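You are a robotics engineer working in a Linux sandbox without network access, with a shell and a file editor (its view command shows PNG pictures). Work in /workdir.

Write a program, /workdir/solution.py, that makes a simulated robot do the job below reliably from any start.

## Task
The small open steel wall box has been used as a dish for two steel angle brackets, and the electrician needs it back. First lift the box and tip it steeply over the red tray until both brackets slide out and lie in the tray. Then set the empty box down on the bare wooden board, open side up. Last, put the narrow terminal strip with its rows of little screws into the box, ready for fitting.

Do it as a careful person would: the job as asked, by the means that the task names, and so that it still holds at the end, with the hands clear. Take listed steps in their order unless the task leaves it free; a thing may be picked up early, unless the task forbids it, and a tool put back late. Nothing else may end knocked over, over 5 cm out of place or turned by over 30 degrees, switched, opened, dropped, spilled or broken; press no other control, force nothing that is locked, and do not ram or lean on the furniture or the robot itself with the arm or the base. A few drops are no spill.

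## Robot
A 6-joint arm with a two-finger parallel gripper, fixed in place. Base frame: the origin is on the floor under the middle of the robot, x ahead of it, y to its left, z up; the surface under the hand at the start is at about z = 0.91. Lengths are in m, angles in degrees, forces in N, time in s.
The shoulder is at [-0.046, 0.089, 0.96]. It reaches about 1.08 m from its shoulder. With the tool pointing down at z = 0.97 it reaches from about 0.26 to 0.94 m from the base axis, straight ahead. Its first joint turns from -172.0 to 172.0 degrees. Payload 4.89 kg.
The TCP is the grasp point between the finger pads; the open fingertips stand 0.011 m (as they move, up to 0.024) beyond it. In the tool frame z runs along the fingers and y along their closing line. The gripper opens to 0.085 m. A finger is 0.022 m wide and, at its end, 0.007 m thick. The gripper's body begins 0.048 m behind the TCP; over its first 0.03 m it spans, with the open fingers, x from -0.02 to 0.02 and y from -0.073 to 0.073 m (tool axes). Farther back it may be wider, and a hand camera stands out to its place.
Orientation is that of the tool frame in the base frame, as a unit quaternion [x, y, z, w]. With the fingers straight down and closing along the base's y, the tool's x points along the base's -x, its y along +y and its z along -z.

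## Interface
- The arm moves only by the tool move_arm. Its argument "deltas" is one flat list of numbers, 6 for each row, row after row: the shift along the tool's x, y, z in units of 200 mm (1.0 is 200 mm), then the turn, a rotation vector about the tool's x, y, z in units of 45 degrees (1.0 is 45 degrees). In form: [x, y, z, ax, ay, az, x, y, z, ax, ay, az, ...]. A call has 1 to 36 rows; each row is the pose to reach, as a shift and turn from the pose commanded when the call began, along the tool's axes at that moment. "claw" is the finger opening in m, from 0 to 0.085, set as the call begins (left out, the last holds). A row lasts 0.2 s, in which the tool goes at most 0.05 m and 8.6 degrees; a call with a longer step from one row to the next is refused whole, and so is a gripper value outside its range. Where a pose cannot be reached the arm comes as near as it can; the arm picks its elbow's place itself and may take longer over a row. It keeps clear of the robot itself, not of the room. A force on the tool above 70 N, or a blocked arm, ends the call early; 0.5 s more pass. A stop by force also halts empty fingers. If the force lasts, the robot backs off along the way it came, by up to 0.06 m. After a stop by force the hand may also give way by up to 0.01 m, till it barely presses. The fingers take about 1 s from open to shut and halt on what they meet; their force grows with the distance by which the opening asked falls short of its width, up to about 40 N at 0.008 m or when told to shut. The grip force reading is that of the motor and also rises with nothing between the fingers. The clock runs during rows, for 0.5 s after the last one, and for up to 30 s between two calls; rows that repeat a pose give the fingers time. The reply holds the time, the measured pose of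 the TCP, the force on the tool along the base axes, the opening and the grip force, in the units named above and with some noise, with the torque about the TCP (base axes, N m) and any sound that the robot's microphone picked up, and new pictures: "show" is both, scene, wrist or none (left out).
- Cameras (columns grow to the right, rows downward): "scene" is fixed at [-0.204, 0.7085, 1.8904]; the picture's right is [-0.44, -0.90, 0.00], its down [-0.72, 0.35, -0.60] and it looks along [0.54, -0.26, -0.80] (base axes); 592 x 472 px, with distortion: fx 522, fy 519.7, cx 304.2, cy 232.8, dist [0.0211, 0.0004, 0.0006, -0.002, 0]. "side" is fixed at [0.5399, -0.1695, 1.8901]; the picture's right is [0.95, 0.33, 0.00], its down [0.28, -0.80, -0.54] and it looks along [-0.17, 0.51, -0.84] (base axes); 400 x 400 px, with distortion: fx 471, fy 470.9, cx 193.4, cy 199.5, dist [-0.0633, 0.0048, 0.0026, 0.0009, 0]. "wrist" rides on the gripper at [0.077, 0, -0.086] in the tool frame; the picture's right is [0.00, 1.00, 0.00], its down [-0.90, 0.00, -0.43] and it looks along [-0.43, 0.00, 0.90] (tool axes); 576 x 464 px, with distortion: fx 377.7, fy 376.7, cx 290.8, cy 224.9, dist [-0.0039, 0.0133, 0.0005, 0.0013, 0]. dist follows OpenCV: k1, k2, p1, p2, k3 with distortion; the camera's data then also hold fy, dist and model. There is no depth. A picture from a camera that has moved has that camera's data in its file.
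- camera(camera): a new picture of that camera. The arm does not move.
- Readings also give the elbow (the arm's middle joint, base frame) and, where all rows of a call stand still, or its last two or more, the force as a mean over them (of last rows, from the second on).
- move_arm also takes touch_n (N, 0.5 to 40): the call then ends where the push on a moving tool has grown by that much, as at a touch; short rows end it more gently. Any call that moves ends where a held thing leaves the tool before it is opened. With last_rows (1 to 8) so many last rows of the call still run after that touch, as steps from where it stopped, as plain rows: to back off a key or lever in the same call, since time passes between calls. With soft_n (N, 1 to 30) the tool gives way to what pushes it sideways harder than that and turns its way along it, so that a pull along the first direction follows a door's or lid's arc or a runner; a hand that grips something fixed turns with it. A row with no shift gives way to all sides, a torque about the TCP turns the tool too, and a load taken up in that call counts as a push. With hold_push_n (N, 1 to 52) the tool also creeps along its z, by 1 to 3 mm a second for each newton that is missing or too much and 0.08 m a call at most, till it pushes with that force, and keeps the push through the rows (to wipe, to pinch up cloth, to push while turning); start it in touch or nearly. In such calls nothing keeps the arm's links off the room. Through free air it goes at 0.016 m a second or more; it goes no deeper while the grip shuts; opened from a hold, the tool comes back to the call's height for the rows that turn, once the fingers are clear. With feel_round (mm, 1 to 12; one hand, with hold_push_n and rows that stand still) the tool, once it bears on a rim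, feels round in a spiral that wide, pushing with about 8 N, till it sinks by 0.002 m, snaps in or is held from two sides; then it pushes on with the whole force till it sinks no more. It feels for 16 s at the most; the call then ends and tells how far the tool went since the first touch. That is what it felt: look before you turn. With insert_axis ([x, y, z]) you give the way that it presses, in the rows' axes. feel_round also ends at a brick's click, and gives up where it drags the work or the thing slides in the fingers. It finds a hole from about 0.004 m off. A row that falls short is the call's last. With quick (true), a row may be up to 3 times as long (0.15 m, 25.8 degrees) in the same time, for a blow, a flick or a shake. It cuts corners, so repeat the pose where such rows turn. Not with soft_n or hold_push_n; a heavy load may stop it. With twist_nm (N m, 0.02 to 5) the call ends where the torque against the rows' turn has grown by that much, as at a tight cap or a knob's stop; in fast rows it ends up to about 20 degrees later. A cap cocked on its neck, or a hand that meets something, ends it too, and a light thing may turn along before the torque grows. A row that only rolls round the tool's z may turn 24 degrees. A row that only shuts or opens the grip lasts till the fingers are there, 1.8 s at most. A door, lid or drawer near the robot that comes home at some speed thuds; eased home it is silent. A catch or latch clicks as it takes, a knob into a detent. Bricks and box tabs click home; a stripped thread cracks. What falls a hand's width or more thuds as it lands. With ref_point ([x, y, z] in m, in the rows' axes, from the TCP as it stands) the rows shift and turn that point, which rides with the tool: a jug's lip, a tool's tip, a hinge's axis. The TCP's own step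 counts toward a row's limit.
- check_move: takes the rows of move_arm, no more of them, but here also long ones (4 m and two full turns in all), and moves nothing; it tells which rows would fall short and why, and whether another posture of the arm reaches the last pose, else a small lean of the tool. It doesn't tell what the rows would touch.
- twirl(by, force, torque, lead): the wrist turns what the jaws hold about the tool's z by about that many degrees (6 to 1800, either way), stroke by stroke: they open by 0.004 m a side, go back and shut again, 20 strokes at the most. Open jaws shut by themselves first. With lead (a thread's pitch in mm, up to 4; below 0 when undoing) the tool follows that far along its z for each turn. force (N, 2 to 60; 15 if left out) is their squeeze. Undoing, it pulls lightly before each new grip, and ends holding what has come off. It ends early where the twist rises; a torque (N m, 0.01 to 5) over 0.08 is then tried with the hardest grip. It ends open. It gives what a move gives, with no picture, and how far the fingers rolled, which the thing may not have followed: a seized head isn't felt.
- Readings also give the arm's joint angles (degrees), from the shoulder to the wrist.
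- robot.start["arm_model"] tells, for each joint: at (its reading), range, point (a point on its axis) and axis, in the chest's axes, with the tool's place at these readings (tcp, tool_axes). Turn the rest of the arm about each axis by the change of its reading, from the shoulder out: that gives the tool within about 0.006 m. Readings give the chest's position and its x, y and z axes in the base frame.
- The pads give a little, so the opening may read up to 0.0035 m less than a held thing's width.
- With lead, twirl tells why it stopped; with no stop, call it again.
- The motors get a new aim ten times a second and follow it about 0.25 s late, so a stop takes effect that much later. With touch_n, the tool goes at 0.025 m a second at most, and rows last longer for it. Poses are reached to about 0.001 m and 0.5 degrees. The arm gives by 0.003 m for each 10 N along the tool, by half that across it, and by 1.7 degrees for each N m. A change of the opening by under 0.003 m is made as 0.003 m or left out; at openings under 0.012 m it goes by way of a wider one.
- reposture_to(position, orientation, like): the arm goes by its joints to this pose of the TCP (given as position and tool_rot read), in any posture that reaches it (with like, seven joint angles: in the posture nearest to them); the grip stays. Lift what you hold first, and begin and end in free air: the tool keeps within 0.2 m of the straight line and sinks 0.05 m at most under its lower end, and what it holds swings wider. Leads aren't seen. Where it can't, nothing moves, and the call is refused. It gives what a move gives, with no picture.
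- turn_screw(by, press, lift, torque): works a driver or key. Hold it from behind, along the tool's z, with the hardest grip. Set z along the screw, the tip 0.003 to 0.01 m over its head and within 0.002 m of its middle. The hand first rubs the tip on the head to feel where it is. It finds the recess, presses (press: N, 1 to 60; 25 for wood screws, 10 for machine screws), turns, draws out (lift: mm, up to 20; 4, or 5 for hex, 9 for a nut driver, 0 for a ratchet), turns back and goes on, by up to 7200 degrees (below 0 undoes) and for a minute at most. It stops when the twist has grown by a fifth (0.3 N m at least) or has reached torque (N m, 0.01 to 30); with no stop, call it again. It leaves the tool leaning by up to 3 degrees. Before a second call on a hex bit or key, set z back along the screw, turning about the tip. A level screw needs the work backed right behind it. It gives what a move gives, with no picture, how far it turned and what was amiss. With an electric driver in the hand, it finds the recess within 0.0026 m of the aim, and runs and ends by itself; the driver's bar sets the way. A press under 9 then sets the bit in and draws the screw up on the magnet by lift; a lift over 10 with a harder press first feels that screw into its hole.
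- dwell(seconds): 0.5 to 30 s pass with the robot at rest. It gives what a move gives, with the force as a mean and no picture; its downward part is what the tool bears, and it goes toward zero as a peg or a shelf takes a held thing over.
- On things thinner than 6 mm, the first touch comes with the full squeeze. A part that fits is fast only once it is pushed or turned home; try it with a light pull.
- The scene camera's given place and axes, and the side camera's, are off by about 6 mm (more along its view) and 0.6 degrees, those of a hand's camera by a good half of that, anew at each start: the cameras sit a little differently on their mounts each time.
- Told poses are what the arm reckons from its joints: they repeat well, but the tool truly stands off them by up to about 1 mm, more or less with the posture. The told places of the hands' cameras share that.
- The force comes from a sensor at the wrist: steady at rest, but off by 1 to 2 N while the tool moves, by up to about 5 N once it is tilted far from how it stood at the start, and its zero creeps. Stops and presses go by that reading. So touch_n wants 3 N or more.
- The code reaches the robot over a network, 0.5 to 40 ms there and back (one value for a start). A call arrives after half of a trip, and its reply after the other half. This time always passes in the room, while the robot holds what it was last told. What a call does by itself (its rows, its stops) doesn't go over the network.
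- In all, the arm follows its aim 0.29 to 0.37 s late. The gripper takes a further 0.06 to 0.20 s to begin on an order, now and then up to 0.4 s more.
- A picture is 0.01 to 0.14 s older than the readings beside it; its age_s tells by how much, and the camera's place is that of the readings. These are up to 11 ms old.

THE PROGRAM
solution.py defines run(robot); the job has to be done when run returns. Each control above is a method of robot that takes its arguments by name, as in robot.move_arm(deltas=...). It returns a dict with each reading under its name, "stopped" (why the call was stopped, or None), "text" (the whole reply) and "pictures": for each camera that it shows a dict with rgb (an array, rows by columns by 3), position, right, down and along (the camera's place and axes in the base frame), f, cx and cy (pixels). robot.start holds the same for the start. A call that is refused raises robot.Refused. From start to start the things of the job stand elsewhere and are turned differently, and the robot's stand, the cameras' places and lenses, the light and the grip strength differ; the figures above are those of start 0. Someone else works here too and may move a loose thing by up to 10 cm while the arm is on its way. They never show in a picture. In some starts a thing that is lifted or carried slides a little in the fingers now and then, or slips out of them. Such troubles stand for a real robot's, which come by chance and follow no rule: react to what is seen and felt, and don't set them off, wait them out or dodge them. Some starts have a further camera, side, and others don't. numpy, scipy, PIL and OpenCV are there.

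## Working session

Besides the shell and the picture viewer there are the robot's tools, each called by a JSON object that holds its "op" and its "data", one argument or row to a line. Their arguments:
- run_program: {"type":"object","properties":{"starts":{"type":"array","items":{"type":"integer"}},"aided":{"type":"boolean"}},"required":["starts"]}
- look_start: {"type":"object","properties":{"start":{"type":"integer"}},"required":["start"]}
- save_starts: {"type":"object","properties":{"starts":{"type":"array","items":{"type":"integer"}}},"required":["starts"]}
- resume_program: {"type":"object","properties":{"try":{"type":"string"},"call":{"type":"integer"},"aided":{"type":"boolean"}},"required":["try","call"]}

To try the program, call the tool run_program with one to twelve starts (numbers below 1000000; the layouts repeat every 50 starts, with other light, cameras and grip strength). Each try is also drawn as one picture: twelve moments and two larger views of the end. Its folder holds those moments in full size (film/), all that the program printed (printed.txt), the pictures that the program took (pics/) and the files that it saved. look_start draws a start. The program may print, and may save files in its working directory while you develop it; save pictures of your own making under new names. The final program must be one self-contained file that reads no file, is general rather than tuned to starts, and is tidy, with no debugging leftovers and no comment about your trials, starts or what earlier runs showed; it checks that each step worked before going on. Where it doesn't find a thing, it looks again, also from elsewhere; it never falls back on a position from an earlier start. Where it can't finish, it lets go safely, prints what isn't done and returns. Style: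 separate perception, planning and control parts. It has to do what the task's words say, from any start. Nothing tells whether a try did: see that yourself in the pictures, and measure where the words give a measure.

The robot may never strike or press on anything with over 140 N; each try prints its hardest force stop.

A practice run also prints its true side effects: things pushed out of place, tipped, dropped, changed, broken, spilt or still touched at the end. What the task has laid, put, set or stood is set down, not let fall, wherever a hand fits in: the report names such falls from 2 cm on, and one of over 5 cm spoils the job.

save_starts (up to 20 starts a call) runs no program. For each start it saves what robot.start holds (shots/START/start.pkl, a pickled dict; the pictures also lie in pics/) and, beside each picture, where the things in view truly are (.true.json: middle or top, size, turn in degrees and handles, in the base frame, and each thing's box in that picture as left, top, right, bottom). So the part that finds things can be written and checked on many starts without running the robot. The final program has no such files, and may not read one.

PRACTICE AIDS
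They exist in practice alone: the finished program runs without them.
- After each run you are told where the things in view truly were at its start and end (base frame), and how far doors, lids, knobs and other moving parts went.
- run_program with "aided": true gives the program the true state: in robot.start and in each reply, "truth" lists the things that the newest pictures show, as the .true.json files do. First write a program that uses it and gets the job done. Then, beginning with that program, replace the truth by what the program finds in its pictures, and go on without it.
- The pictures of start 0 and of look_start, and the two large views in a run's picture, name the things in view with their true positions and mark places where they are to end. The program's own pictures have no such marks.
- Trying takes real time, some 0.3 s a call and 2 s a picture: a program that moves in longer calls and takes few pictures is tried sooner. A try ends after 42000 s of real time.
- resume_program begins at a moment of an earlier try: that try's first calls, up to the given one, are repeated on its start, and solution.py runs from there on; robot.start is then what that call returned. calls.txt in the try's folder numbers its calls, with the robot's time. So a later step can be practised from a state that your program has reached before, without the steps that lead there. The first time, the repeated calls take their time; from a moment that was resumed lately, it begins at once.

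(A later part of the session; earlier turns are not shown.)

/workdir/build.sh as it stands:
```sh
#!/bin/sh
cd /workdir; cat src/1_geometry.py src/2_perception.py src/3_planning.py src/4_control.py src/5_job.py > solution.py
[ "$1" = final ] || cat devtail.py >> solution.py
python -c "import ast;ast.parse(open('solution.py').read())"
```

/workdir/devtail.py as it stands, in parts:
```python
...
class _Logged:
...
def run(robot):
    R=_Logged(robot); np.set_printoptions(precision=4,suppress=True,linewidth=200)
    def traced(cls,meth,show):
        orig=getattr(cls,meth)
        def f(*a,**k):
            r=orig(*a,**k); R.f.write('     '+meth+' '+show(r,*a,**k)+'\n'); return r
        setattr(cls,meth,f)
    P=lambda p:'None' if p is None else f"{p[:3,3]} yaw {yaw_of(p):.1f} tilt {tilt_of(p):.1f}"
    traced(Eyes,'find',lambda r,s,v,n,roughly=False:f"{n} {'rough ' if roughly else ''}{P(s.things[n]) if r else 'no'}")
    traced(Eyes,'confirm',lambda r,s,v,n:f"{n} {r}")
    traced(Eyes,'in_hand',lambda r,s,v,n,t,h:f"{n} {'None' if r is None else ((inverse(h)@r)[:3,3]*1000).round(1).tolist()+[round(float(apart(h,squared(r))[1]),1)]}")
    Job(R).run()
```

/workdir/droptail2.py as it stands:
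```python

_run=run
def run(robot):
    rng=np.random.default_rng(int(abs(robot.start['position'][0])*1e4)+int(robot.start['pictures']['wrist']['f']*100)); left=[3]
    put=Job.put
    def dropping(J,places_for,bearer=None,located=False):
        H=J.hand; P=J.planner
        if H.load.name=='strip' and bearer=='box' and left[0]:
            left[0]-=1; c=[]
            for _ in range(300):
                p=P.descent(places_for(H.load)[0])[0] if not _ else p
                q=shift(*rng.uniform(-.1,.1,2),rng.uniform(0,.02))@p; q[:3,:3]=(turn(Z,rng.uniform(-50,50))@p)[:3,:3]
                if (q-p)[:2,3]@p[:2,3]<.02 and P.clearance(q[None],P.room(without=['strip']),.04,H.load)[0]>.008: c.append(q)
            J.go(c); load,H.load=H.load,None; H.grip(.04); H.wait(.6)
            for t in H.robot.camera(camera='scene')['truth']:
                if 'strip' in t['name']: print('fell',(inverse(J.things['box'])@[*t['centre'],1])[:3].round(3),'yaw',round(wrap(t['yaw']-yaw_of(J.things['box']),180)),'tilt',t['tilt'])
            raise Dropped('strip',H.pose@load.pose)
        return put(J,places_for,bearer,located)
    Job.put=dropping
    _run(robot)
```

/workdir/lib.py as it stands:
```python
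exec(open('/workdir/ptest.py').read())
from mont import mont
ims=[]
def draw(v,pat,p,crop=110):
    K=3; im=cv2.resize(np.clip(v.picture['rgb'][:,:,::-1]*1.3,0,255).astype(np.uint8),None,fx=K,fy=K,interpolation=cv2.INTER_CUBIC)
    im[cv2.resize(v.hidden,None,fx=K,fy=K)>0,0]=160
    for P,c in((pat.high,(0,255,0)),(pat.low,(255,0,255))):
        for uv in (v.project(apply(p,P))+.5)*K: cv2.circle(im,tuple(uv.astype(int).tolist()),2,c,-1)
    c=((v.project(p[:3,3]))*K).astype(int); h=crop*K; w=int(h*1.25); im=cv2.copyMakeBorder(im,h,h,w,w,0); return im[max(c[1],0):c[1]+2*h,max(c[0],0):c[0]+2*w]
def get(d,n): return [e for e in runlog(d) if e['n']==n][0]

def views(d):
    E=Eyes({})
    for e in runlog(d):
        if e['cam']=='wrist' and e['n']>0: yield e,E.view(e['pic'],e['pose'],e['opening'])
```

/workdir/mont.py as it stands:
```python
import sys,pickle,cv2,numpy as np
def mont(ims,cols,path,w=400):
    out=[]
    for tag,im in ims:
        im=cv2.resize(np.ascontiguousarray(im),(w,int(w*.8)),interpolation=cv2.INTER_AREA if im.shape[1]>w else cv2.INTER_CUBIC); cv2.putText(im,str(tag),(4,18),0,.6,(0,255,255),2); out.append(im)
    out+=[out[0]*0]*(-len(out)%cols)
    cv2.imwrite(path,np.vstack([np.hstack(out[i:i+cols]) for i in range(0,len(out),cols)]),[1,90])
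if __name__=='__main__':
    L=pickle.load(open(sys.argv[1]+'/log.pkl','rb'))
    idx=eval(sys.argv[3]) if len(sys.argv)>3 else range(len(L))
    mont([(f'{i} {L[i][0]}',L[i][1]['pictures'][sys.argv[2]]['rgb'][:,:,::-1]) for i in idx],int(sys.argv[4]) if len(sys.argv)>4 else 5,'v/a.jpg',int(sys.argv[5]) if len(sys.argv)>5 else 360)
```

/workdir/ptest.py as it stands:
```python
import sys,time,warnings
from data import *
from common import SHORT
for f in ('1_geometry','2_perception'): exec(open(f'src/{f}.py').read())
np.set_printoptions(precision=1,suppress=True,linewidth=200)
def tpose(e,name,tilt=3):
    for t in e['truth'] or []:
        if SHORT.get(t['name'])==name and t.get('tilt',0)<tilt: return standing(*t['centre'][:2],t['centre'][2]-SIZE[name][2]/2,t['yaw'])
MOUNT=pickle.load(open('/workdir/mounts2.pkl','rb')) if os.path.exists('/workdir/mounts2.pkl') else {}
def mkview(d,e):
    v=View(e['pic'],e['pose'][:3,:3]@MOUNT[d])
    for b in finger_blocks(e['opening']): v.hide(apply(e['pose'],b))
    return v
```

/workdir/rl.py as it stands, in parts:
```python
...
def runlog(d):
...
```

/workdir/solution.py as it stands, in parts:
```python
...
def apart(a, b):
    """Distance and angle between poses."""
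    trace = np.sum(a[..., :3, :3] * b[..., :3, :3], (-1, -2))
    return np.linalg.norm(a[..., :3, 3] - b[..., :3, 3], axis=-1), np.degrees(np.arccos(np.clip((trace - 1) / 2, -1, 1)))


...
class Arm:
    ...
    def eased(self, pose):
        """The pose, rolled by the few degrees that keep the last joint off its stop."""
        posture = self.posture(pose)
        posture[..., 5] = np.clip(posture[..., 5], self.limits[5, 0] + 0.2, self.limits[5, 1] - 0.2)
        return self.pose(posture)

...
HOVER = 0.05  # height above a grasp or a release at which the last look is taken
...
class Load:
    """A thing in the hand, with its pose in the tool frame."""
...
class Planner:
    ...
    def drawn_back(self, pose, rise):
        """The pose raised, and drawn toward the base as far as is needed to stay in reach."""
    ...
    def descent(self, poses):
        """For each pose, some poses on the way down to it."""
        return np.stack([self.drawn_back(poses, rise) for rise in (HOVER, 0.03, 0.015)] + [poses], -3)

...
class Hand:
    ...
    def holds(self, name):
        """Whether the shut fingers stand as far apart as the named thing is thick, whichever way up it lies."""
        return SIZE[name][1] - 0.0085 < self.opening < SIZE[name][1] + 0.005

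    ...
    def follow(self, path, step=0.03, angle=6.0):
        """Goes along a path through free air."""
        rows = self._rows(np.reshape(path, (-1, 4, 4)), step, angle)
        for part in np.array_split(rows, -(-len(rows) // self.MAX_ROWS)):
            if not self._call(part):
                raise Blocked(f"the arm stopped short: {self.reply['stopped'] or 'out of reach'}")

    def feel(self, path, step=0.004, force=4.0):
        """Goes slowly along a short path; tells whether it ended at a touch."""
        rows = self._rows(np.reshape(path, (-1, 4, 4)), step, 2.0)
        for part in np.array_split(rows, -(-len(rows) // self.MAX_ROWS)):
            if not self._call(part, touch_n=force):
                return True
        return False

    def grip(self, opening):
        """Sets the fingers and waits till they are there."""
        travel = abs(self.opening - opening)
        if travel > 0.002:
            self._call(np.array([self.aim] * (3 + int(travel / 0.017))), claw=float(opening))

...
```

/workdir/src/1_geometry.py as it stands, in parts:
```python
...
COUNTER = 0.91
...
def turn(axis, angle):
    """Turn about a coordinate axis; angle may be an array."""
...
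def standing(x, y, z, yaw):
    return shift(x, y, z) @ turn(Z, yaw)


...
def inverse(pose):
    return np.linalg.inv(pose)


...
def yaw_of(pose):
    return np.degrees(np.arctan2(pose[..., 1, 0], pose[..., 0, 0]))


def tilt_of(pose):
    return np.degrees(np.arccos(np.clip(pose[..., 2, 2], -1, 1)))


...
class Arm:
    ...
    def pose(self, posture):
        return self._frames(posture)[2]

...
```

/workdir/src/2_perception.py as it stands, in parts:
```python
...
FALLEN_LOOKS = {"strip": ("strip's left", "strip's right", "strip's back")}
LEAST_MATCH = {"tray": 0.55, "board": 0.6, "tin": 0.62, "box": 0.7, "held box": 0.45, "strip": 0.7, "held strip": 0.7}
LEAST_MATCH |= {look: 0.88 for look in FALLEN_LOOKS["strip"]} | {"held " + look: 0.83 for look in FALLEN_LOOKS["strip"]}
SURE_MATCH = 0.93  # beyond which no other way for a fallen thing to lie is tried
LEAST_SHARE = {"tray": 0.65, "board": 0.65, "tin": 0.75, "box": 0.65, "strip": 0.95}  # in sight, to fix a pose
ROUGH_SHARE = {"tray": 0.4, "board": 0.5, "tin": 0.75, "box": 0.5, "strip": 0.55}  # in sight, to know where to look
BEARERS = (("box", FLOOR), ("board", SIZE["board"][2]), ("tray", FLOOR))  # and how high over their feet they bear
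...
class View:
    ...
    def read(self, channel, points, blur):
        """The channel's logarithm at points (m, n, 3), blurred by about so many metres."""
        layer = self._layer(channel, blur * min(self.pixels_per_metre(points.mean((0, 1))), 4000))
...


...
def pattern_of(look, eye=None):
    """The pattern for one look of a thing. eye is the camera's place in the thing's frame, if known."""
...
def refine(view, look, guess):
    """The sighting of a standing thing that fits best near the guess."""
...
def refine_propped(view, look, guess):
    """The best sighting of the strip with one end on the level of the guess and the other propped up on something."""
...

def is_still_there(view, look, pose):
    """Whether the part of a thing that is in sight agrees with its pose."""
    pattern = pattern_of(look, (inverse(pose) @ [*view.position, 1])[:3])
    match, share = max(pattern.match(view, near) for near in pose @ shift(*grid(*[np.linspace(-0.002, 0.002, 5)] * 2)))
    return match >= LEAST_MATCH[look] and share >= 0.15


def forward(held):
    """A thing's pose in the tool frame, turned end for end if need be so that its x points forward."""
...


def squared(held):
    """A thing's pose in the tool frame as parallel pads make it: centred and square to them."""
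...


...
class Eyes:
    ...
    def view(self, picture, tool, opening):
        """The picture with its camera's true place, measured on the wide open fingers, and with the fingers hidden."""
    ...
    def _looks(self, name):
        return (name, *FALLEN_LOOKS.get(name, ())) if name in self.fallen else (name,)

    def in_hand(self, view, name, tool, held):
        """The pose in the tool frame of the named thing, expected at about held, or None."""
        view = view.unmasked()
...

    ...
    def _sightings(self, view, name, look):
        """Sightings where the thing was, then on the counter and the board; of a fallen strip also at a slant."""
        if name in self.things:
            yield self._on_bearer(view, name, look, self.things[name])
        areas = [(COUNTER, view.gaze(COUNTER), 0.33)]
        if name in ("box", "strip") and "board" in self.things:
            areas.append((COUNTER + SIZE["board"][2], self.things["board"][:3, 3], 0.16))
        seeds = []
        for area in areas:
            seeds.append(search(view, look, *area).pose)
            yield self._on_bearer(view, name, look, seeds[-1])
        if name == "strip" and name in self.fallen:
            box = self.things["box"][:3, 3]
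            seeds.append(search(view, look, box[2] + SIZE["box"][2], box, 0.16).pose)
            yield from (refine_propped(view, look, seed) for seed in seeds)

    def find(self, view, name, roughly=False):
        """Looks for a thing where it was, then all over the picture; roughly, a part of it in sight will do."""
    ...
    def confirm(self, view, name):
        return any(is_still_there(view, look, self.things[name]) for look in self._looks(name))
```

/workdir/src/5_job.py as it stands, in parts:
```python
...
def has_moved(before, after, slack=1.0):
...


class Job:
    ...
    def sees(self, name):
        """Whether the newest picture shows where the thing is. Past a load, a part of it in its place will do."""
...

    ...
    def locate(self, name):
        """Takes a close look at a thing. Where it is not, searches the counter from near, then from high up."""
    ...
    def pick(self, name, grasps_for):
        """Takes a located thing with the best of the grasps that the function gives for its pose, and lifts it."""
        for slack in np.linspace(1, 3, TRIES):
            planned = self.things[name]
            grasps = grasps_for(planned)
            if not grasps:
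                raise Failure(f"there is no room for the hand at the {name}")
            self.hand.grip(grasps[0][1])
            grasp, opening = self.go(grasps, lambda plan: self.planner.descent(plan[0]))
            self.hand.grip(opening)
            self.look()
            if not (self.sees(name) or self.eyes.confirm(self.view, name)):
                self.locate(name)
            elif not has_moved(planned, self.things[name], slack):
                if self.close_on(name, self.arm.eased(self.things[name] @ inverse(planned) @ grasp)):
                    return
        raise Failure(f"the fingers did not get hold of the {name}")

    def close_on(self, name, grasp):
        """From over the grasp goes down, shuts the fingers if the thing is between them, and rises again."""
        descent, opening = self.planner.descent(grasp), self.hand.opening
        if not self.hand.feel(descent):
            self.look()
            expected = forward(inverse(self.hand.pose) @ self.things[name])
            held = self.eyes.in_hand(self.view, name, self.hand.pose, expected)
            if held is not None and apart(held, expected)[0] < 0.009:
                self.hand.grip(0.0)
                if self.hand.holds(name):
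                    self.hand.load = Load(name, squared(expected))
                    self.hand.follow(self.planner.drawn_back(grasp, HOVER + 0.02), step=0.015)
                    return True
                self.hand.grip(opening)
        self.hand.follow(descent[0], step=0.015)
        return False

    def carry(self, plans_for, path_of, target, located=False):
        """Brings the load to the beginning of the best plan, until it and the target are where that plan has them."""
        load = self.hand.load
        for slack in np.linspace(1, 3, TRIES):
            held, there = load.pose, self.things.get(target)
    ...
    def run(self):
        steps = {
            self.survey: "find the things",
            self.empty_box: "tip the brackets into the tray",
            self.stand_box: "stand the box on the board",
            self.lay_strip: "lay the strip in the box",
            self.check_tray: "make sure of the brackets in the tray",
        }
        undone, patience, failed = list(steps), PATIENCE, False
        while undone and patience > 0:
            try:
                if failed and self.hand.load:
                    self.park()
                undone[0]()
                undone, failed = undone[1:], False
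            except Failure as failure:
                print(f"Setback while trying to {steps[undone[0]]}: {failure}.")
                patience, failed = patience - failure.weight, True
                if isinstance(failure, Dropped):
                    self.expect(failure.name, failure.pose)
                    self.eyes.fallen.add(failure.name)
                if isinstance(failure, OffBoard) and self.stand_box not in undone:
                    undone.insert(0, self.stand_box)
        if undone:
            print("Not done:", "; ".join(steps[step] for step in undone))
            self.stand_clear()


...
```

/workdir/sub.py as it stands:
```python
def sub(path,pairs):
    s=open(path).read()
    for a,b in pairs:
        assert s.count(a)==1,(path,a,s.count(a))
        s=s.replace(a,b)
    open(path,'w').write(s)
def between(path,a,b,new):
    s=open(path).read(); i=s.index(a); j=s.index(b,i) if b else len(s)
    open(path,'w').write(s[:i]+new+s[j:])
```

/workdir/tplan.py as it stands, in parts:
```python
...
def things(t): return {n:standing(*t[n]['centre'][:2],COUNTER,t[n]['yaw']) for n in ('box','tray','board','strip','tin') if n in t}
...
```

```bash
cd /workdir && cat > t22.py <<'E'
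exec(open('lib.py').read())
import sys
d=sys.argv[1]; ns=[int(x) for x in sys.argv[2:]]
L=[e for e in runlog(d) if e['cam']=='wrist' and e['n']>0]
print([(e['n'],e['tag'].split('/')[-1]) for e in L][:70])
mont([(f"{e['n']} {e['tag']}",e['pic']['rgb'][:,:,::-1]) for e in L if e['n'] in ns],3,'v/a.jpg',560)
E
sed -n 105,135p runs/021_start75/trace.txt | cut -c1-170; python t22.py runs/021_start75 
```

```text
#88 lay_strip picture
#90 lay_strip/locate/inspect/look_at/go t=145.1 cpu=25 p=[0.6181, 0.7033, 1.0711] op=0.04 F=[-0.8, -0.6, -0.6]   
#91 lay_strip/locate/inspect/look_at t=147.5 cpu=25 p=[0.6182, 0.7034, 1.0709] op=0.0848 F=[-0.7, -0.5, -0.5] {'claw': 0.085}  
#92 lay_strip/locate/inspect/look_at picture
     find strip no
     find strip rough [0.5513 0.6887 0.91  ] yaw 101.9 tilt 0.0
#94 lay_strip/locate/inspect/look_at/go t=164.5 cpu=40 p=[0.4626, 0.5642, 1.1024] op=0.0848 F=[-0.6, -0.6, -1.3]   
#95 lay_strip/locate/inspect/look_at picture
     find strip no
     find strip rough no
#97 lay_strip/locate/inspect/look_at/go t=187.0 cpu=60 p=[0.5289, 0.6573, 1.0227] op=0.0848 F=[-1.2, 0.1, 0.4]   
#98 lay_strip/locate/inspect/look_at picture
     find strip [0.5486 0.6871 0.91  ] yaw 103.1 tilt 0.0
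#99 lay_strip/pick t=190.9 cpu=62 p=[0.529, 0.6571, 1.0229] op=0.0448 F=[-1.1, 0.0, 0.1] {'claw': 0.044}  
#101 lay_strip/pick/go t=193.8 cpu=62 p=[0.5571, 0.6496, 0.9868] op=0.0448 F=[-1.3, 1.5, -0.1]   
#102 lay_strip/pick picture
     find strip [0.5513 0.682  0.92  ] yaw 101.4 tilt 12.1
#104 lay_strip/pick/go t=205.4 cpu=72 p=[0.5572, 0.6503, 1.0041] op=0.0448 F=[-1.0, 0.7, 0.3]   
#105 lay_strip/pick picture
     find strip no
     confirm strip False
#107 lay_strip/pick/locate/inspect/look_at/go t=219.0 cpu=84 p=[0.5146, 0.6304, 1.0632] op=0.0448 F=[-0.5, -0.7, -0.4]   
#108 lay_strip/pick/locate/inspect/look_at t=221.2 cpu=84 p=[0.5147, 0.6305, 1.063] op=0.0848 F=[-0.4, -0.9, -0.5] {'claw': 0.085}  
#109 lay_strip/pick/locate/inspect/look_at picture
     find strip [0.5499 0.6868 0.91  ] yaw 101.4 tilt 0.0
#110 lay_strip/pick t=225.1 cpu=85 p=[0.5147, 0.6305, 1.063] op=0.0448 F=[-0.4, -0.7, -0.4] {'claw': 0.044}  
#112 lay_strip/pick/go t=227.9 cpu=85 p=[0.5577, 0.649, 0.9856] op=0.0448 F=[-1.0, 1.1, -0.6]   
#113 lay_strip/pick picture
     find strip [0.5507 0.6828 0.9168] yaw 100.6 tilt 8.2
#115 lay_strip/pick/go t=241.5 cpu=97 p=[0.5572, 0.6487, 0.9985] op=0.0448 F=[-1.0, 0.3, -0.7]   
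#116 lay_strip/pick picture
[(3, 'survey'), (6, 'survey'), (9, 'survey'), (12, 'survey'), (15, 'survey'), (18, 'survey'), (21, 'look_at'), (24, 'look_at'), (27, 'look_at'), (30, 'pick'), (32, 'close_on'), (37, 'carry'), (43, 'empty_box'), (46, 'look_at'), (49, 'carry'), (55, 'look_at'), (58, 'look_at'), (62, 'pick'), (64, 'close_on'), (75, 'look_at'), (79, 'pick'), (81, 'close_on'), (92, 'look_at'), (95, 'look_at'), (98, 'look_at'), (102, 'pick'), (105, 'pick'), (109, 'look_at'), (113, 'pick'), (116, 'pick'), (120, 'look_at'), (124, 'pick'), (128, 'look_at'), (132, 'pick'), (135, 'pick'), (138, 'pick'), (141, 'pick'), (144, 'pick'), (148, 'look_at'), (152, 'pick'), (155, 'pick'), (158, 'pick'), (161, 'pick'), (164, 'pick'), (168, 'look_at'), (172, 'pick'), (175, 'pick'), (179, 'look_at'), (183, 'pick'), (186, 'pick'), (190, 'look_at'), (194, 'pick'), (196, 'close_on'), (201, 'look_at'), (205, 'pick'), (208, 'pick'), (212, 'look_at'), (216, 'pick'), (219, 'pick'), (222, 'pick'), (224, 'close_on'), (229, 'look_at'), (233, 'pick'), (236, 'pick'), (240, 'look_at'), (244, 'pick'), (247, 'pick'), (251, 'look_at'), (255, 'pick'), (259, 'look_at')]Traceback (most recent call last):
  File "/workdir/t22.py", line 6, in <module>
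    mont([(f"{e['n']} {e['tag']}",e['pic']['rgb'][:,:,::-1]) for e in L if e['n'] in ns],3,'v/a.jpg',560)
    ~~~~^^^^^^^^^^^^^^^^^^^^^^^^^^^^^^^^^^^^^^^^^^^^^^^^^^^^^^^^^^^^^^^^^^^^^^^^^^^^^^^^^^^^^^^^^^^^^^^^^
  File "/workdir/mont.py", line 6, in mont
    out+=[out[0]*0]*(-len(out)%cols)
          ~~~^^^
IndexError: list index out of range
```

```bash
cd /workdir && python t22.py runs/021_start75 92 95 98 102 105 196 >/dev/null
```

```text
(no output)
```

View /workdir/v/a.jpg

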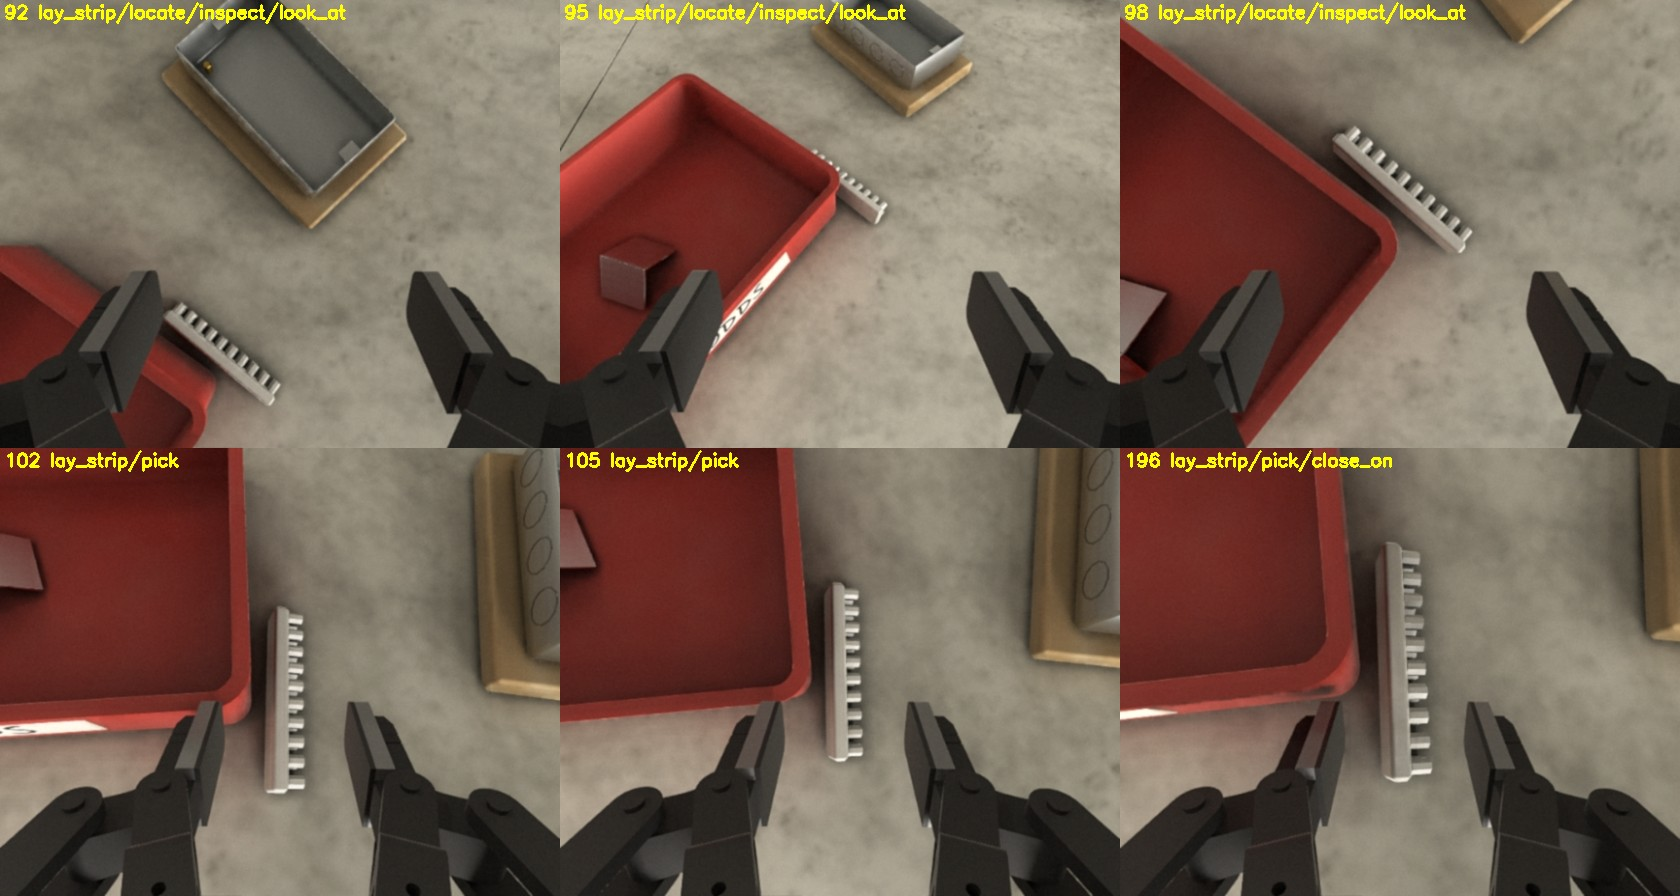

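```bash
cd /workdir && cat > t23.py <<'E'
exec(open('lib.py').read())
import sys
np.set_printoptions(precision=4)
d=sys.argv[1]; ns=[int(x) for x in sys.argv[2:]]
for e,v in views(d):
    if e['n']>max(ns): break
    if e['n'] not in ns: continue
    t=[t for t in e['truth'] if 'strip' in t['name']]
    if not t: continue
    t=t[0]; print(e['n'],t['centre'],t['yaw'],t['tilt'])
    g=standing(*t['centre'][:2],COUNTER,t['yaw'])
    S=[]
    for look in ('strip',)+FALLEN_LOOKS['strip']:
        s=refine(v,look,g); p=refine_propped(v,look,g); S+=[s,p]
        print('  ',look,round(s.match,2),round(s.share,2),s.pose[:3,3],round(yaw_of(s.pose),1),'| propped',round(p.match,2),p.pose[:3,3],round(tilt_of(p.pose),1))
    s=max(S[::2],key=lambda s:s.match); ims.append((f"{e['n']} {s.look} {s.match:.2f}",draw(v,pattern_of(s.look,(inverse(s.pose) @ [*v.position, 1])[:3]),s.pose,130)))
mont(ims,3,'v/a.jpg',620)
E
python t23.py runs/021_start75 92 98 102 105 109 113
```

```text
92 [0.548, 0.688, 0.92] -77.0 105
   strip 0.4 0.95 [0.5483 0.6929 0.91  ] -76.8 | propped 0.5 [0.5521 0.6938 0.91  ] 0.0
   strip's left 0.21 0.84 [0.5472 0.689  0.91  ] -76.0 | propped 0.3 [0.5487 0.6926 0.9165] 7.8
   strip's right 0.98 0.95 [0.5517 0.6887 0.91  ] -78.9 | propped 0.97 [0.5512 0.6887 0.91  ] 0.0
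   strip's back 0.02 0.81 [0.5496 0.6887 0.91  ] -72.4 | propped 0.52 [0.5601 0.6874 0.9318] 27.0
98 [0.548, 0.688, 0.92] -77.0 105
   strip 0.65 1.0 [0.5478 0.692  0.91  ] -76.9 | propped 0.63 [0.5478 0.692  0.9101] 0.1
   strip's left 0.22 1.0 [0.5471 0.6866 0.91  ] -77.9 | propped 0.17 [0.5473 0.6923 0.9316] 26.8
   strip's right 0.99 1.0 [0.5486 0.6871 0.91  ] -76.9 | propped 0.97 [0.5486 0.6871 0.91  ] 0.0
   strip's back 0.53 1.0 [0.5495 0.6878 0.91  ] -75.6 | propped 0.51 [0.5495 0.6878 0.91  ] 0.0
102 [0.548, 0.688, 0.92] -77.0 105
   strip 0.26 1.0 [0.5463 0.6926 0.91  ] -77.3 | propped 0.36 [0.5514 0.6816 0.9123] 2.7
   strip's left 0.2 1.0 [0.5446 0.6851 0.91  ] -79.6 | propped 0.24 [0.5468 0.6827 0.9166] 7.9
   strip's right 0.8 1.0 [0.55   0.6865 0.91  ] -79.0 | propped 0.93 [0.5513 0.682  0.92  ] 12.1
   strip's back 0.67 1.0 [0.5477 0.6871 0.91  ] -75.8 | propped 0.55 [0.5491 0.6866 0.9118] 2.2
105 [0.548, 0.688, 0.92] -77.0 105
   strip 0.45 1.0 [0.5489 0.6822 0.91  ] -77.1 | propped 0.29 [0.5519 0.669  0.924 ] 16.9
   strip's left 0.16 1.0 [0.5466 0.6863 0.91  ] -78.2 | propped 0.24 [0.5473 0.6889 0.9426] 42.7
   strip's right 0.87 1.0 [0.5487 0.6867 0.91  ] -78.3 | propped 0.85 [0.5487 0.6867 0.91  ] 0.0
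   strip's back 0.67 1.0 [0.548  0.6876 0.91  ] -76.9 | propped 0.65 [0.5482 0.6876 0.9101] 0.1
109 [0.548, 0.688, 0.92] -77.0 105
   strip 0.5 1.0 [0.5506 0.6824 0.91  ] -78.3 | propped 0.47 [0.5503 0.6807 0.9147] 5.7
   strip's left 0.23 1.0 [0.5476 0.6868 0.91  ] -77.4 | propped 0.25 [0.5464 0.6848 0.9388] 36.9
   strip's right 1.0 1.0 [0.5499 0.6869 0.91  ] -78.6 | propped 0.98 [0.5495 0.6839 0.917 ] 8.4
   strip's back 0.42 1.0 [0.551  0.6879 0.91  ] -78.3 | propped 0.46 [0.5504 0.6877 0.91  ] 0.0
113 [0.548, 0.688, 0.92] -77.0 105
   strip 0.41 1.0 [0.5488 0.6807 0.91  ] -77.2 | propped 0.35 [0.5526 0.6677 0.9197] 11.7
   strip's left 0.25 1.0 [0.5463 0.6859 0.91  ] -78.3 | propped 0.28 [0.547  0.6833 0.9158] 6.9
   strip's right 0.81 1.0 [0.55   0.6863 0.91  ] -79.2 | propped 0.9 [0.5507 0.6828 0.9168] 8.1
   strip's back 0.66 1.0 [0.5476 0.6871 0.91  ] -77.0 | propped 0.65 [0.5479 0.687  0.91  ] 0.0
```

View /workdir/v/a.jpg

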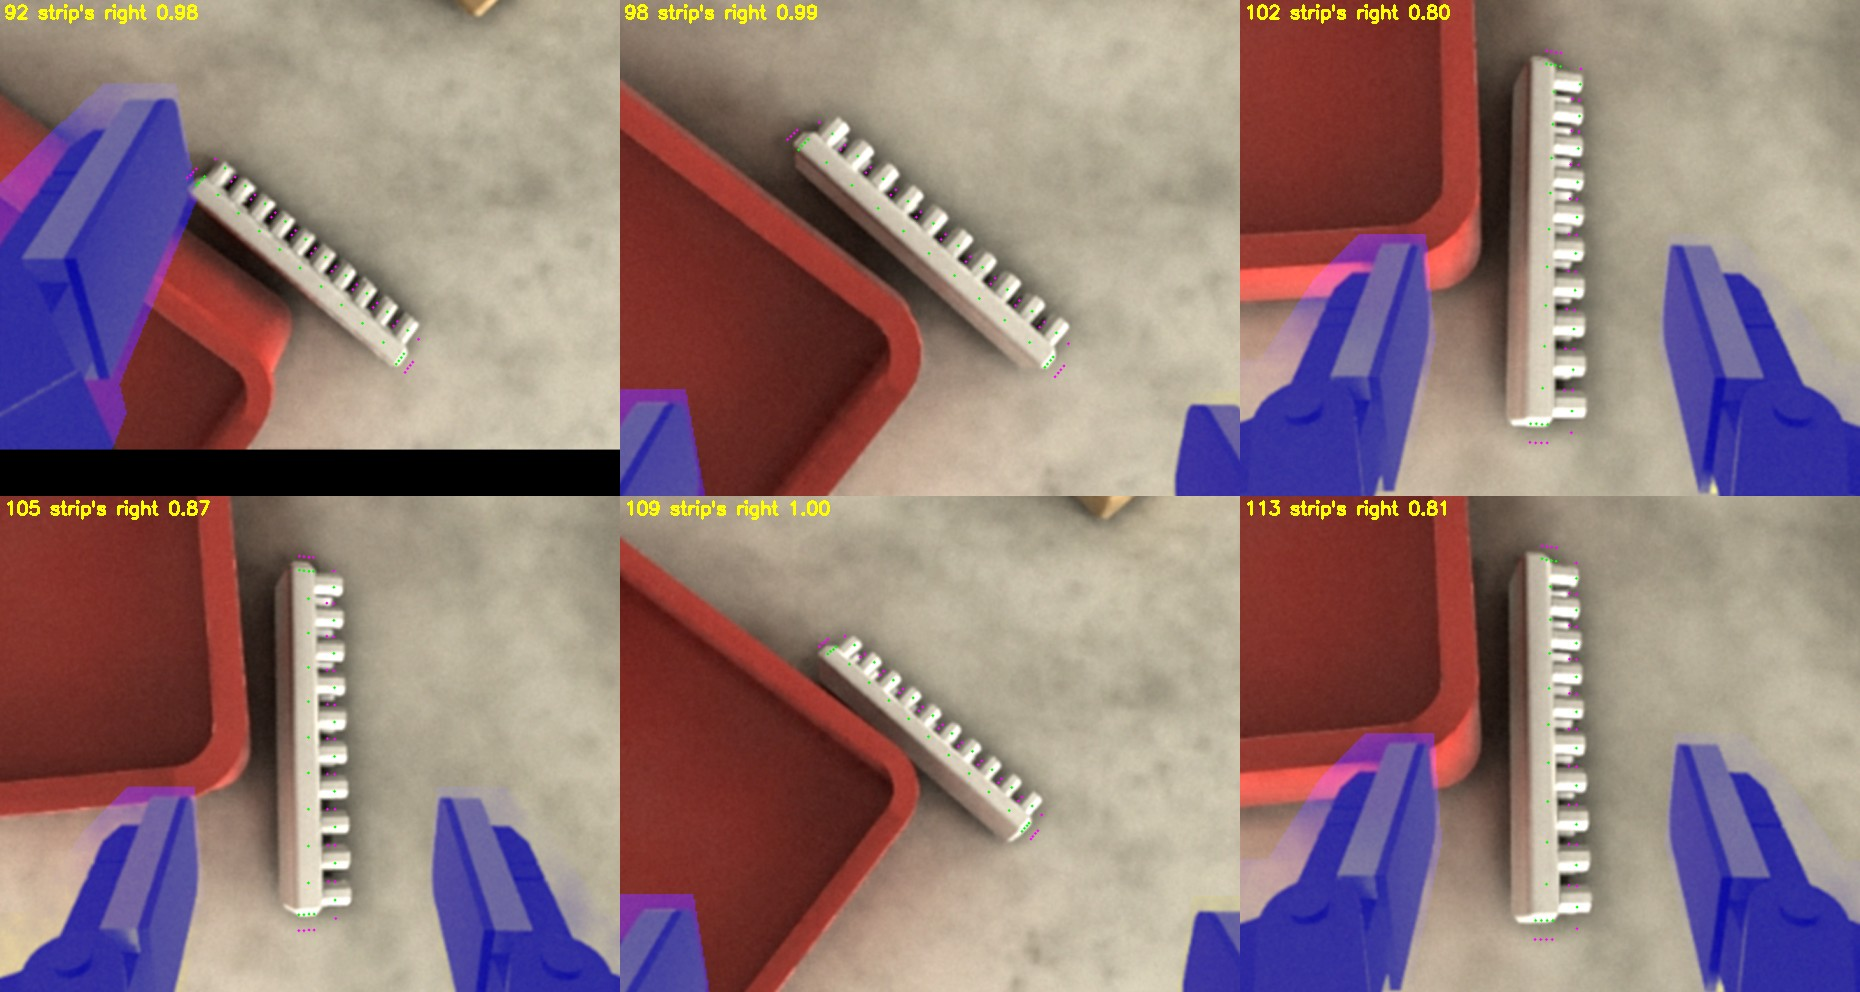

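```bash
cd /workdir && cat runs/021_start52/printed.txt | head -8; grep -n -B3 "confirm strip False" runs/021_start52/trace.txt | cut -c1-150 | head -24; grep -A1 "picture" runs/021_start52/trace.txt | grep -v "^--" | paste - - | grep "find strip \[" | sed -n 4,12p | cut -c1-150
```

```text
Setback while trying to lay the strip in the box: the strip slipped out of the fingers.
Setback while trying to lay the strip in the box: the strip slipped out of the fingers.
fell [-0.133 -0.091 -0.01 ] yaw 53 tilt 180
Setback while trying to lay the strip in the box: the strip slipped out of the fingers.
fell [-0.036 -0.01   0.03 ] yaw -5 tilt 157
Setback while trying to lay the strip in the box: the strip slipped out of the fingers.
Setback while trying to lay the strip in the box: the fingers did not get hold of the strip.
Setback while trying to lay the strip in the box: the fingers did not get hold of the strip.
142-#127 lay_strip/pick/go t=253.0 cpu=61 p=[0.6791, 0.6375, 1.0259] op=0.0288 F=[-1.3, -0.7, -0.2]   
143-#128 lay_strip/pick picture
144-     find strip no
145:     confirm strip False
--
151-#135 lay_strip/pick/go t=284.3 cpu=85 p=[0.6797, 0.637, 1.026] op=0.0291 F=[-1.0, -0.5, -0.4]   
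152-#136 lay_strip/pick picture
153-     find strip no
154:     confirm strip False
--
160-#143 lay_strip/pick/go t=313.4 cpu=106 p=[0.6792, 0.6369, 1.0267] op=0.0296 F=[-1.1, -0.7, -0.1]   
161-#144 lay_strip/pick picture
162-     find strip no
163:     confirm strip False
--
169-#151 lay_strip/pick/go t=344.0 cpu=129 p=[0.6797, 0.6366, 1.0258] op=0.0291 F=[-1.4, -0.8, -0.1]   
170-#152 lay_strip/pick picture
171-     find strip no
172:     confirm strip False
--
178-#159 lay_strip/pick/go t=374.3 cpu=152 p=[0.6799, 0.6364, 1.0266] op=0.0291 F=[-0.8, -0.4, -0.4]   
179-#160 lay_strip/pick picture
180-     find strip no
181:     confirm strip False
#74 lay_strip/pick picture	     find strip [0.5668 0.4137 0.91  ] yaw -96.5 tilt 0.0
#82 lay_strip/locate/inspect/look_at picture	     find strip [0.566  0.4141 0.91  ] yaw -96.6 tilt 0.0
#86 lay_strip/pick picture	     find strip [0.5638 0.4128 0.91  ] yaw -95.5 tilt 0.0
#103 lay_strip/locate/inspect/look_at picture	     find strip [0.6456 0.5299 0.91  ] yaw 79.6 tilt 0.0
#108 lay_strip/pick picture	     find strip [0.6424 0.526  0.91  ] yaw 79.1 tilt 0.0
#111 lay_strip/pick picture	     find strip [0.6428 0.5263 0.91  ] yaw 79.0 tilt 0.0
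#124 lay_strip/locate/inspect/look_at picture	     find strip [0.6932 0.6428 0.9419] yaw 21.4 tilt 16.9
#132 lay_strip/pick/locate/inspect/look_at picture	     find strip [0.693  0.6426 0.9427] yaw 21.6 tilt 17.8
#140 lay_strip/pick/locate/inspect/look_at picture	     find strip [0.6931 0.6424 0.9429] yaw 21.7 tilt 18.1
```

```bash
cd /workdir && cat > t24.py <<'E'
exec(open('lib.py').read())
import sys
np.set_printoptions(precision=4)
g=standing(0.6932,0.6428,0.9419,21.4)
for e,v in views('runs/021_start52'):
    if e['n']>136: break
    if e['n'] not in (124,128,136): continue
    t=[t for t in e['truth'] if 'strip' in t['name']][0]; print(e['n'],t)
    for sgn in (1,):
        p=g@turn(Y,16.9*sgn)
        for look in ('strip',)+FALLEN_LOOKS['strip']+("held strip's back",):
            s=refine(v,look,p); print('  ',sgn,look,round(s.match,2),round(s.share,2),s.pose[:3,3],round(yaw_of(s.pose),1))
    s=refine(v,"strip's back",p)
    ims.append((f"{e['n']} {s.look} {s.match:.2f}",draw(v,pattern_of(s.look,(inverse(s.pose) @ [*v.position, 1])[:3]),s.pose,170)))
mont(ims,3,'v/a.jpg',620)
E
python t24.py
```

```text
124 {'name': 'terminal strip', 'centre': [0.696, 0.643, 0.958], 'size': [0.096, 0.02, 0.016], 'yaw': 21.0, 'tilt': 157, 'foot_top_z': [0.931, 0.984]}
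   1 strip 0.13 1.0 [0.6839 0.6371 0.9452] 21.2
   1 strip's left 0.11 1.0 [0.6877 0.6428 0.9435] 26.0
   1 strip's right 0.2 1.0 [0.688  0.6484 0.9427] 21.2
   1 strip's back 0.97 1.0 [0.6931 0.6428 0.9419] 21.4
   1 held strip's back 0.95 1.0 [0.6936 0.643  0.9418] 21.5
128 {'name': 'terminal strip', 'centre': [0.696, 0.643, 0.958], 'size': [0.096, 0.02, 0.016], 'yaw': 21.0, 'tilt': 157, 'foot_top_z': [0.931, 0.984]}
   1 strip 0.16 1.0 [0.7    0.6421 0.9401] 23.5
   1 strip's left 0.13 1.0 [0.692  0.6391 0.9427] 22.1
   1 strip's right 0.33 1.0 [0.6893 0.6469 0.9426] 18.4
   1 strip's back 0.85 1.0 [0.693  0.6404 0.9422] 23.3
   1 held strip's back 0.95 1.0 [0.6928 0.6424 0.9421] 20.7
136 {'name': 'terminal strip', 'centre': [0.696, 0.643, 0.958], 'size': [0.096, 0.02, 0.016], 'yaw': 21.0, 'tilt': 157, 'foot_top_z': [0.931, 0.984]}
   1 strip 0.13 1.0 [0.6993 0.6422 0.9402] 22.7
   1 strip's left 0.11 1.0 [0.6912 0.6415 0.9426] 25.2
   1 strip's right 0.3 0.89 [0.6892 0.6486 0.9424] 16.6
   1 strip's back 0.86 1.0 [0.6926 0.641  0.9423] 23.7
   1 held strip's back 0.96 1.0 [0.6925 0.6431 0.9421] 21.4
```

View /workdir/v/a.jpg

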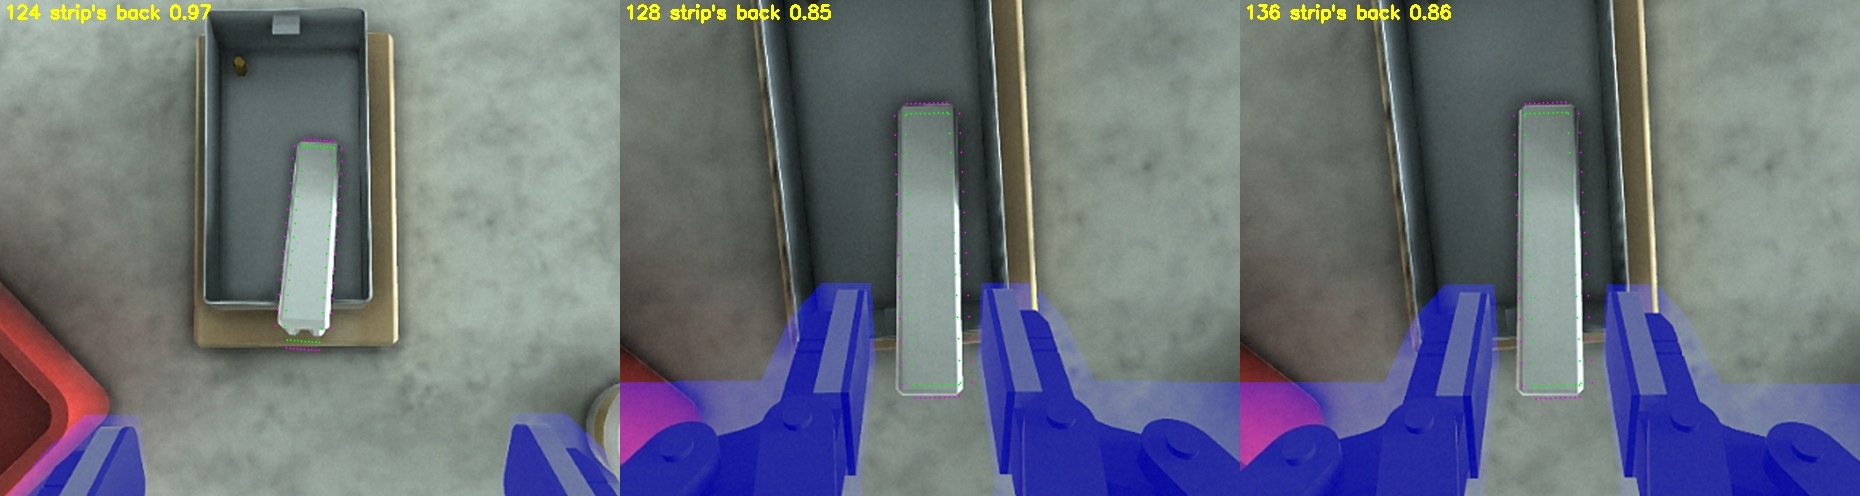

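```bash
cd /workdir && cat > /tmp/e.py <<'E'
from sub import *
sub('src/2_perception.py',[
('''SURE_MATCH = 0.93  # beyond which no other way for a fallen thing to lie is tried
''','''SURE_MATCH = 0.93  # beyond which no other way for a fallen thing to lie is tried
KNOWN_MATCH = 0.6  # enough for a fallen thing at the place where it has just been found
'''),
('''        return (name, *FALLEN_LOOKS.get(name, ())) if name in self.fallen else (name,)
''','''        return (name, *FALLEN_LOOKS[name]) if name in self.fallen else (name,)
'''),
('''        if name == "strip" and name in self.fallen:
''','''        if name in self.fallen:
'''),
('''        return any(is_still_there(view, look, self.things[name]) for look in self._looks(name))
''','''        return is_still_there(view, name, self.things[name])

    def recheck(self, view, name):
        """Whether a picture from close over a thing that has just been located shows it; refines its pose."""
        if name not in self.fallen:
            return self.find(view, name) or self.confirm(view, name)
        looks = [near + look for look in self._looks(name) for near in ("", "held ")]
        best = max((refine(view, look, self.things[name]) for look in looks), key=lambda sighting: sighting.match)
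        if best.match >= KNOWN_MATCH:
            self.things[name] = best.pose
        return best.match >= KNOWN_MATCH

    def note_fall(self, name):
        if name in FALLEN_LOOKS:
            self.fallen.add(name)
'''),
('''def is_still_there(view, look, pose):''','''def is_still_there(view, name, pose):'''),
('''    pattern = pattern_of(look, (inverse(pose) @ [*view.position, 1])[:3])
    match, share = max(''','''    pattern = pattern_of(name, (inverse(pose) @ [*view.position, 1])[:3])
    match, share = max('''),
('''    return match >= LEAST_MATCH[look] and share >= 0.15''','''    return match >= LEAST_MATCH[name] and share >= 0.15'''),
])
sub('src/5_job.py',[
('''            if not (self.sees(name) or self.eyes.confirm(self.view, name)):
                self.locate(name)
            elif not has_moved(planned, self.things[name], slack):
                if self.close_on(name, self.arm.eased(self.things[name] @ inverse(planned) @ grasp)):
                    return
''','''            if self.eyes.recheck(self.view, name):
                if has_moved(planned, self.things[name], slack):
                    continue
                if self.close_on(name, self.arm.eased(self.things[name] @ inverse(planned) @ grasp)):
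                    return
            self.locate(name)
'''),
('''        if not self.hand.feel(descent):
            self.look()
            expected = forward(inverse(self.hand.pose) @ self.things[name])
            held = self.eyes.in_hand(self.view, name, self.hand.pose, expected)
            if held is not None and apart(held, expected)[0] < 0.009:
                self.hand.grip(0.0)
                if self.hand.holds(name):
                    self.hand.load = Load(name, squared(expected))
                    self.hand.follow(self.planner.drawn_back(grasp, HOVER + 0.02), step=0.015)
                    return True
                self.hand.grip(opening)
        self.hand.follow(descent[0], step=0.015)
        return False
''','''        self.hand.feel(descent)
        expected = forward(inverse(self.hand.pose) @ self.things[name])
        if apart(self.hand.pose, grasp)[0] < 0.004 and (name in self.eyes.fallen or self.is_in_reach(name, expected)):
            self.hand.grip(0.0)
            if self.hand.holds(name):
                self.hand.load = Load(name, squared(expected))
                self.hand.follow(self.planner.drawn_back(grasp, HOVER + 0.02), step=0.015)
                return True
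            self.hand.grip(opening)
        self.hand.follow(descent[0], step=0.015)
        return False

    def is_in_reach(self, name, expected):
        """Whether a new picture shows the thing between the open fingers, at about this pose in the tool frame."""
        self.look()
        seen = self.eyes.in_hand(self.view, name, self.hand.pose, expected)
        return seen is not None and apart(seen, expected)[0] < 0.015
'''),
('''self.eyes.fallen.add(failure.name)''','''self.eyes.note_fall(failure.name)'''),
])
sub('devtail.py',[("""    traced(Eyes,'confirm'""","""    traced(Eyes,'recheck',lambda r,s,v,n:f"{n} {P(s.things[n]) if r else 'False'}")
    traced(Eyes,'confirm'""")])
E
PYTHONPATH=. python /tmp/e.py && (cat src/[1-5]*.py devtail.py droptail2.py) > solution.py && python -c "import ast;ast.parse(open('/workdir/solution.py').read())"; grep -n "feel(descent)" -A1 src/5_job.py; grep -h "close_on t=" runs/019_start*/trace.txt | grep touch_n | cut -c1-200 | head -5
```

```text
134:        self.hand.feel(descent)
135-        expected = forward(inverse(self.hand.pose) @ self.things[name])
#26 empty_box/take_box/pick/close_on t=32.3 cpu=4 p=[0.3347, -0.3032, 0.9343] op=0.0851 F=[1.1, 0.5, 1.7] {'touch_n': 4.0}  
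#42 empty_box/take_box/pick/close_on t=54.4 cpu=7 p=[0.3272, -0.3147, 0.9341] op=0.0851 F=[0.7, 2.6, 1.3] {'touch_n': 4.0}  
#77 lay_strip/pick/close_on t=115.7 cpu=15 p=[0.2633, -0.4027, 0.9381] op=0.0435 F=[0.3, 0.1, 1.7] {'touch_n': 4.0}  
#31 empty_box/take_box/pick/close_on t=39.7 cpu=12 p=[0.503, 0.4872, 0.9334] op=0.0852 F=[-1.3, -0.1, 0.4] {'touch_n': 4.0}  
#71 lay_strip/pick/close_on t=121.9 cpu=21 p=[0.6649, 0.4009, 0.9361] op=0.044 F=[-0.1, -1.0, 0.7] {'touch_n': 4.0}  
```

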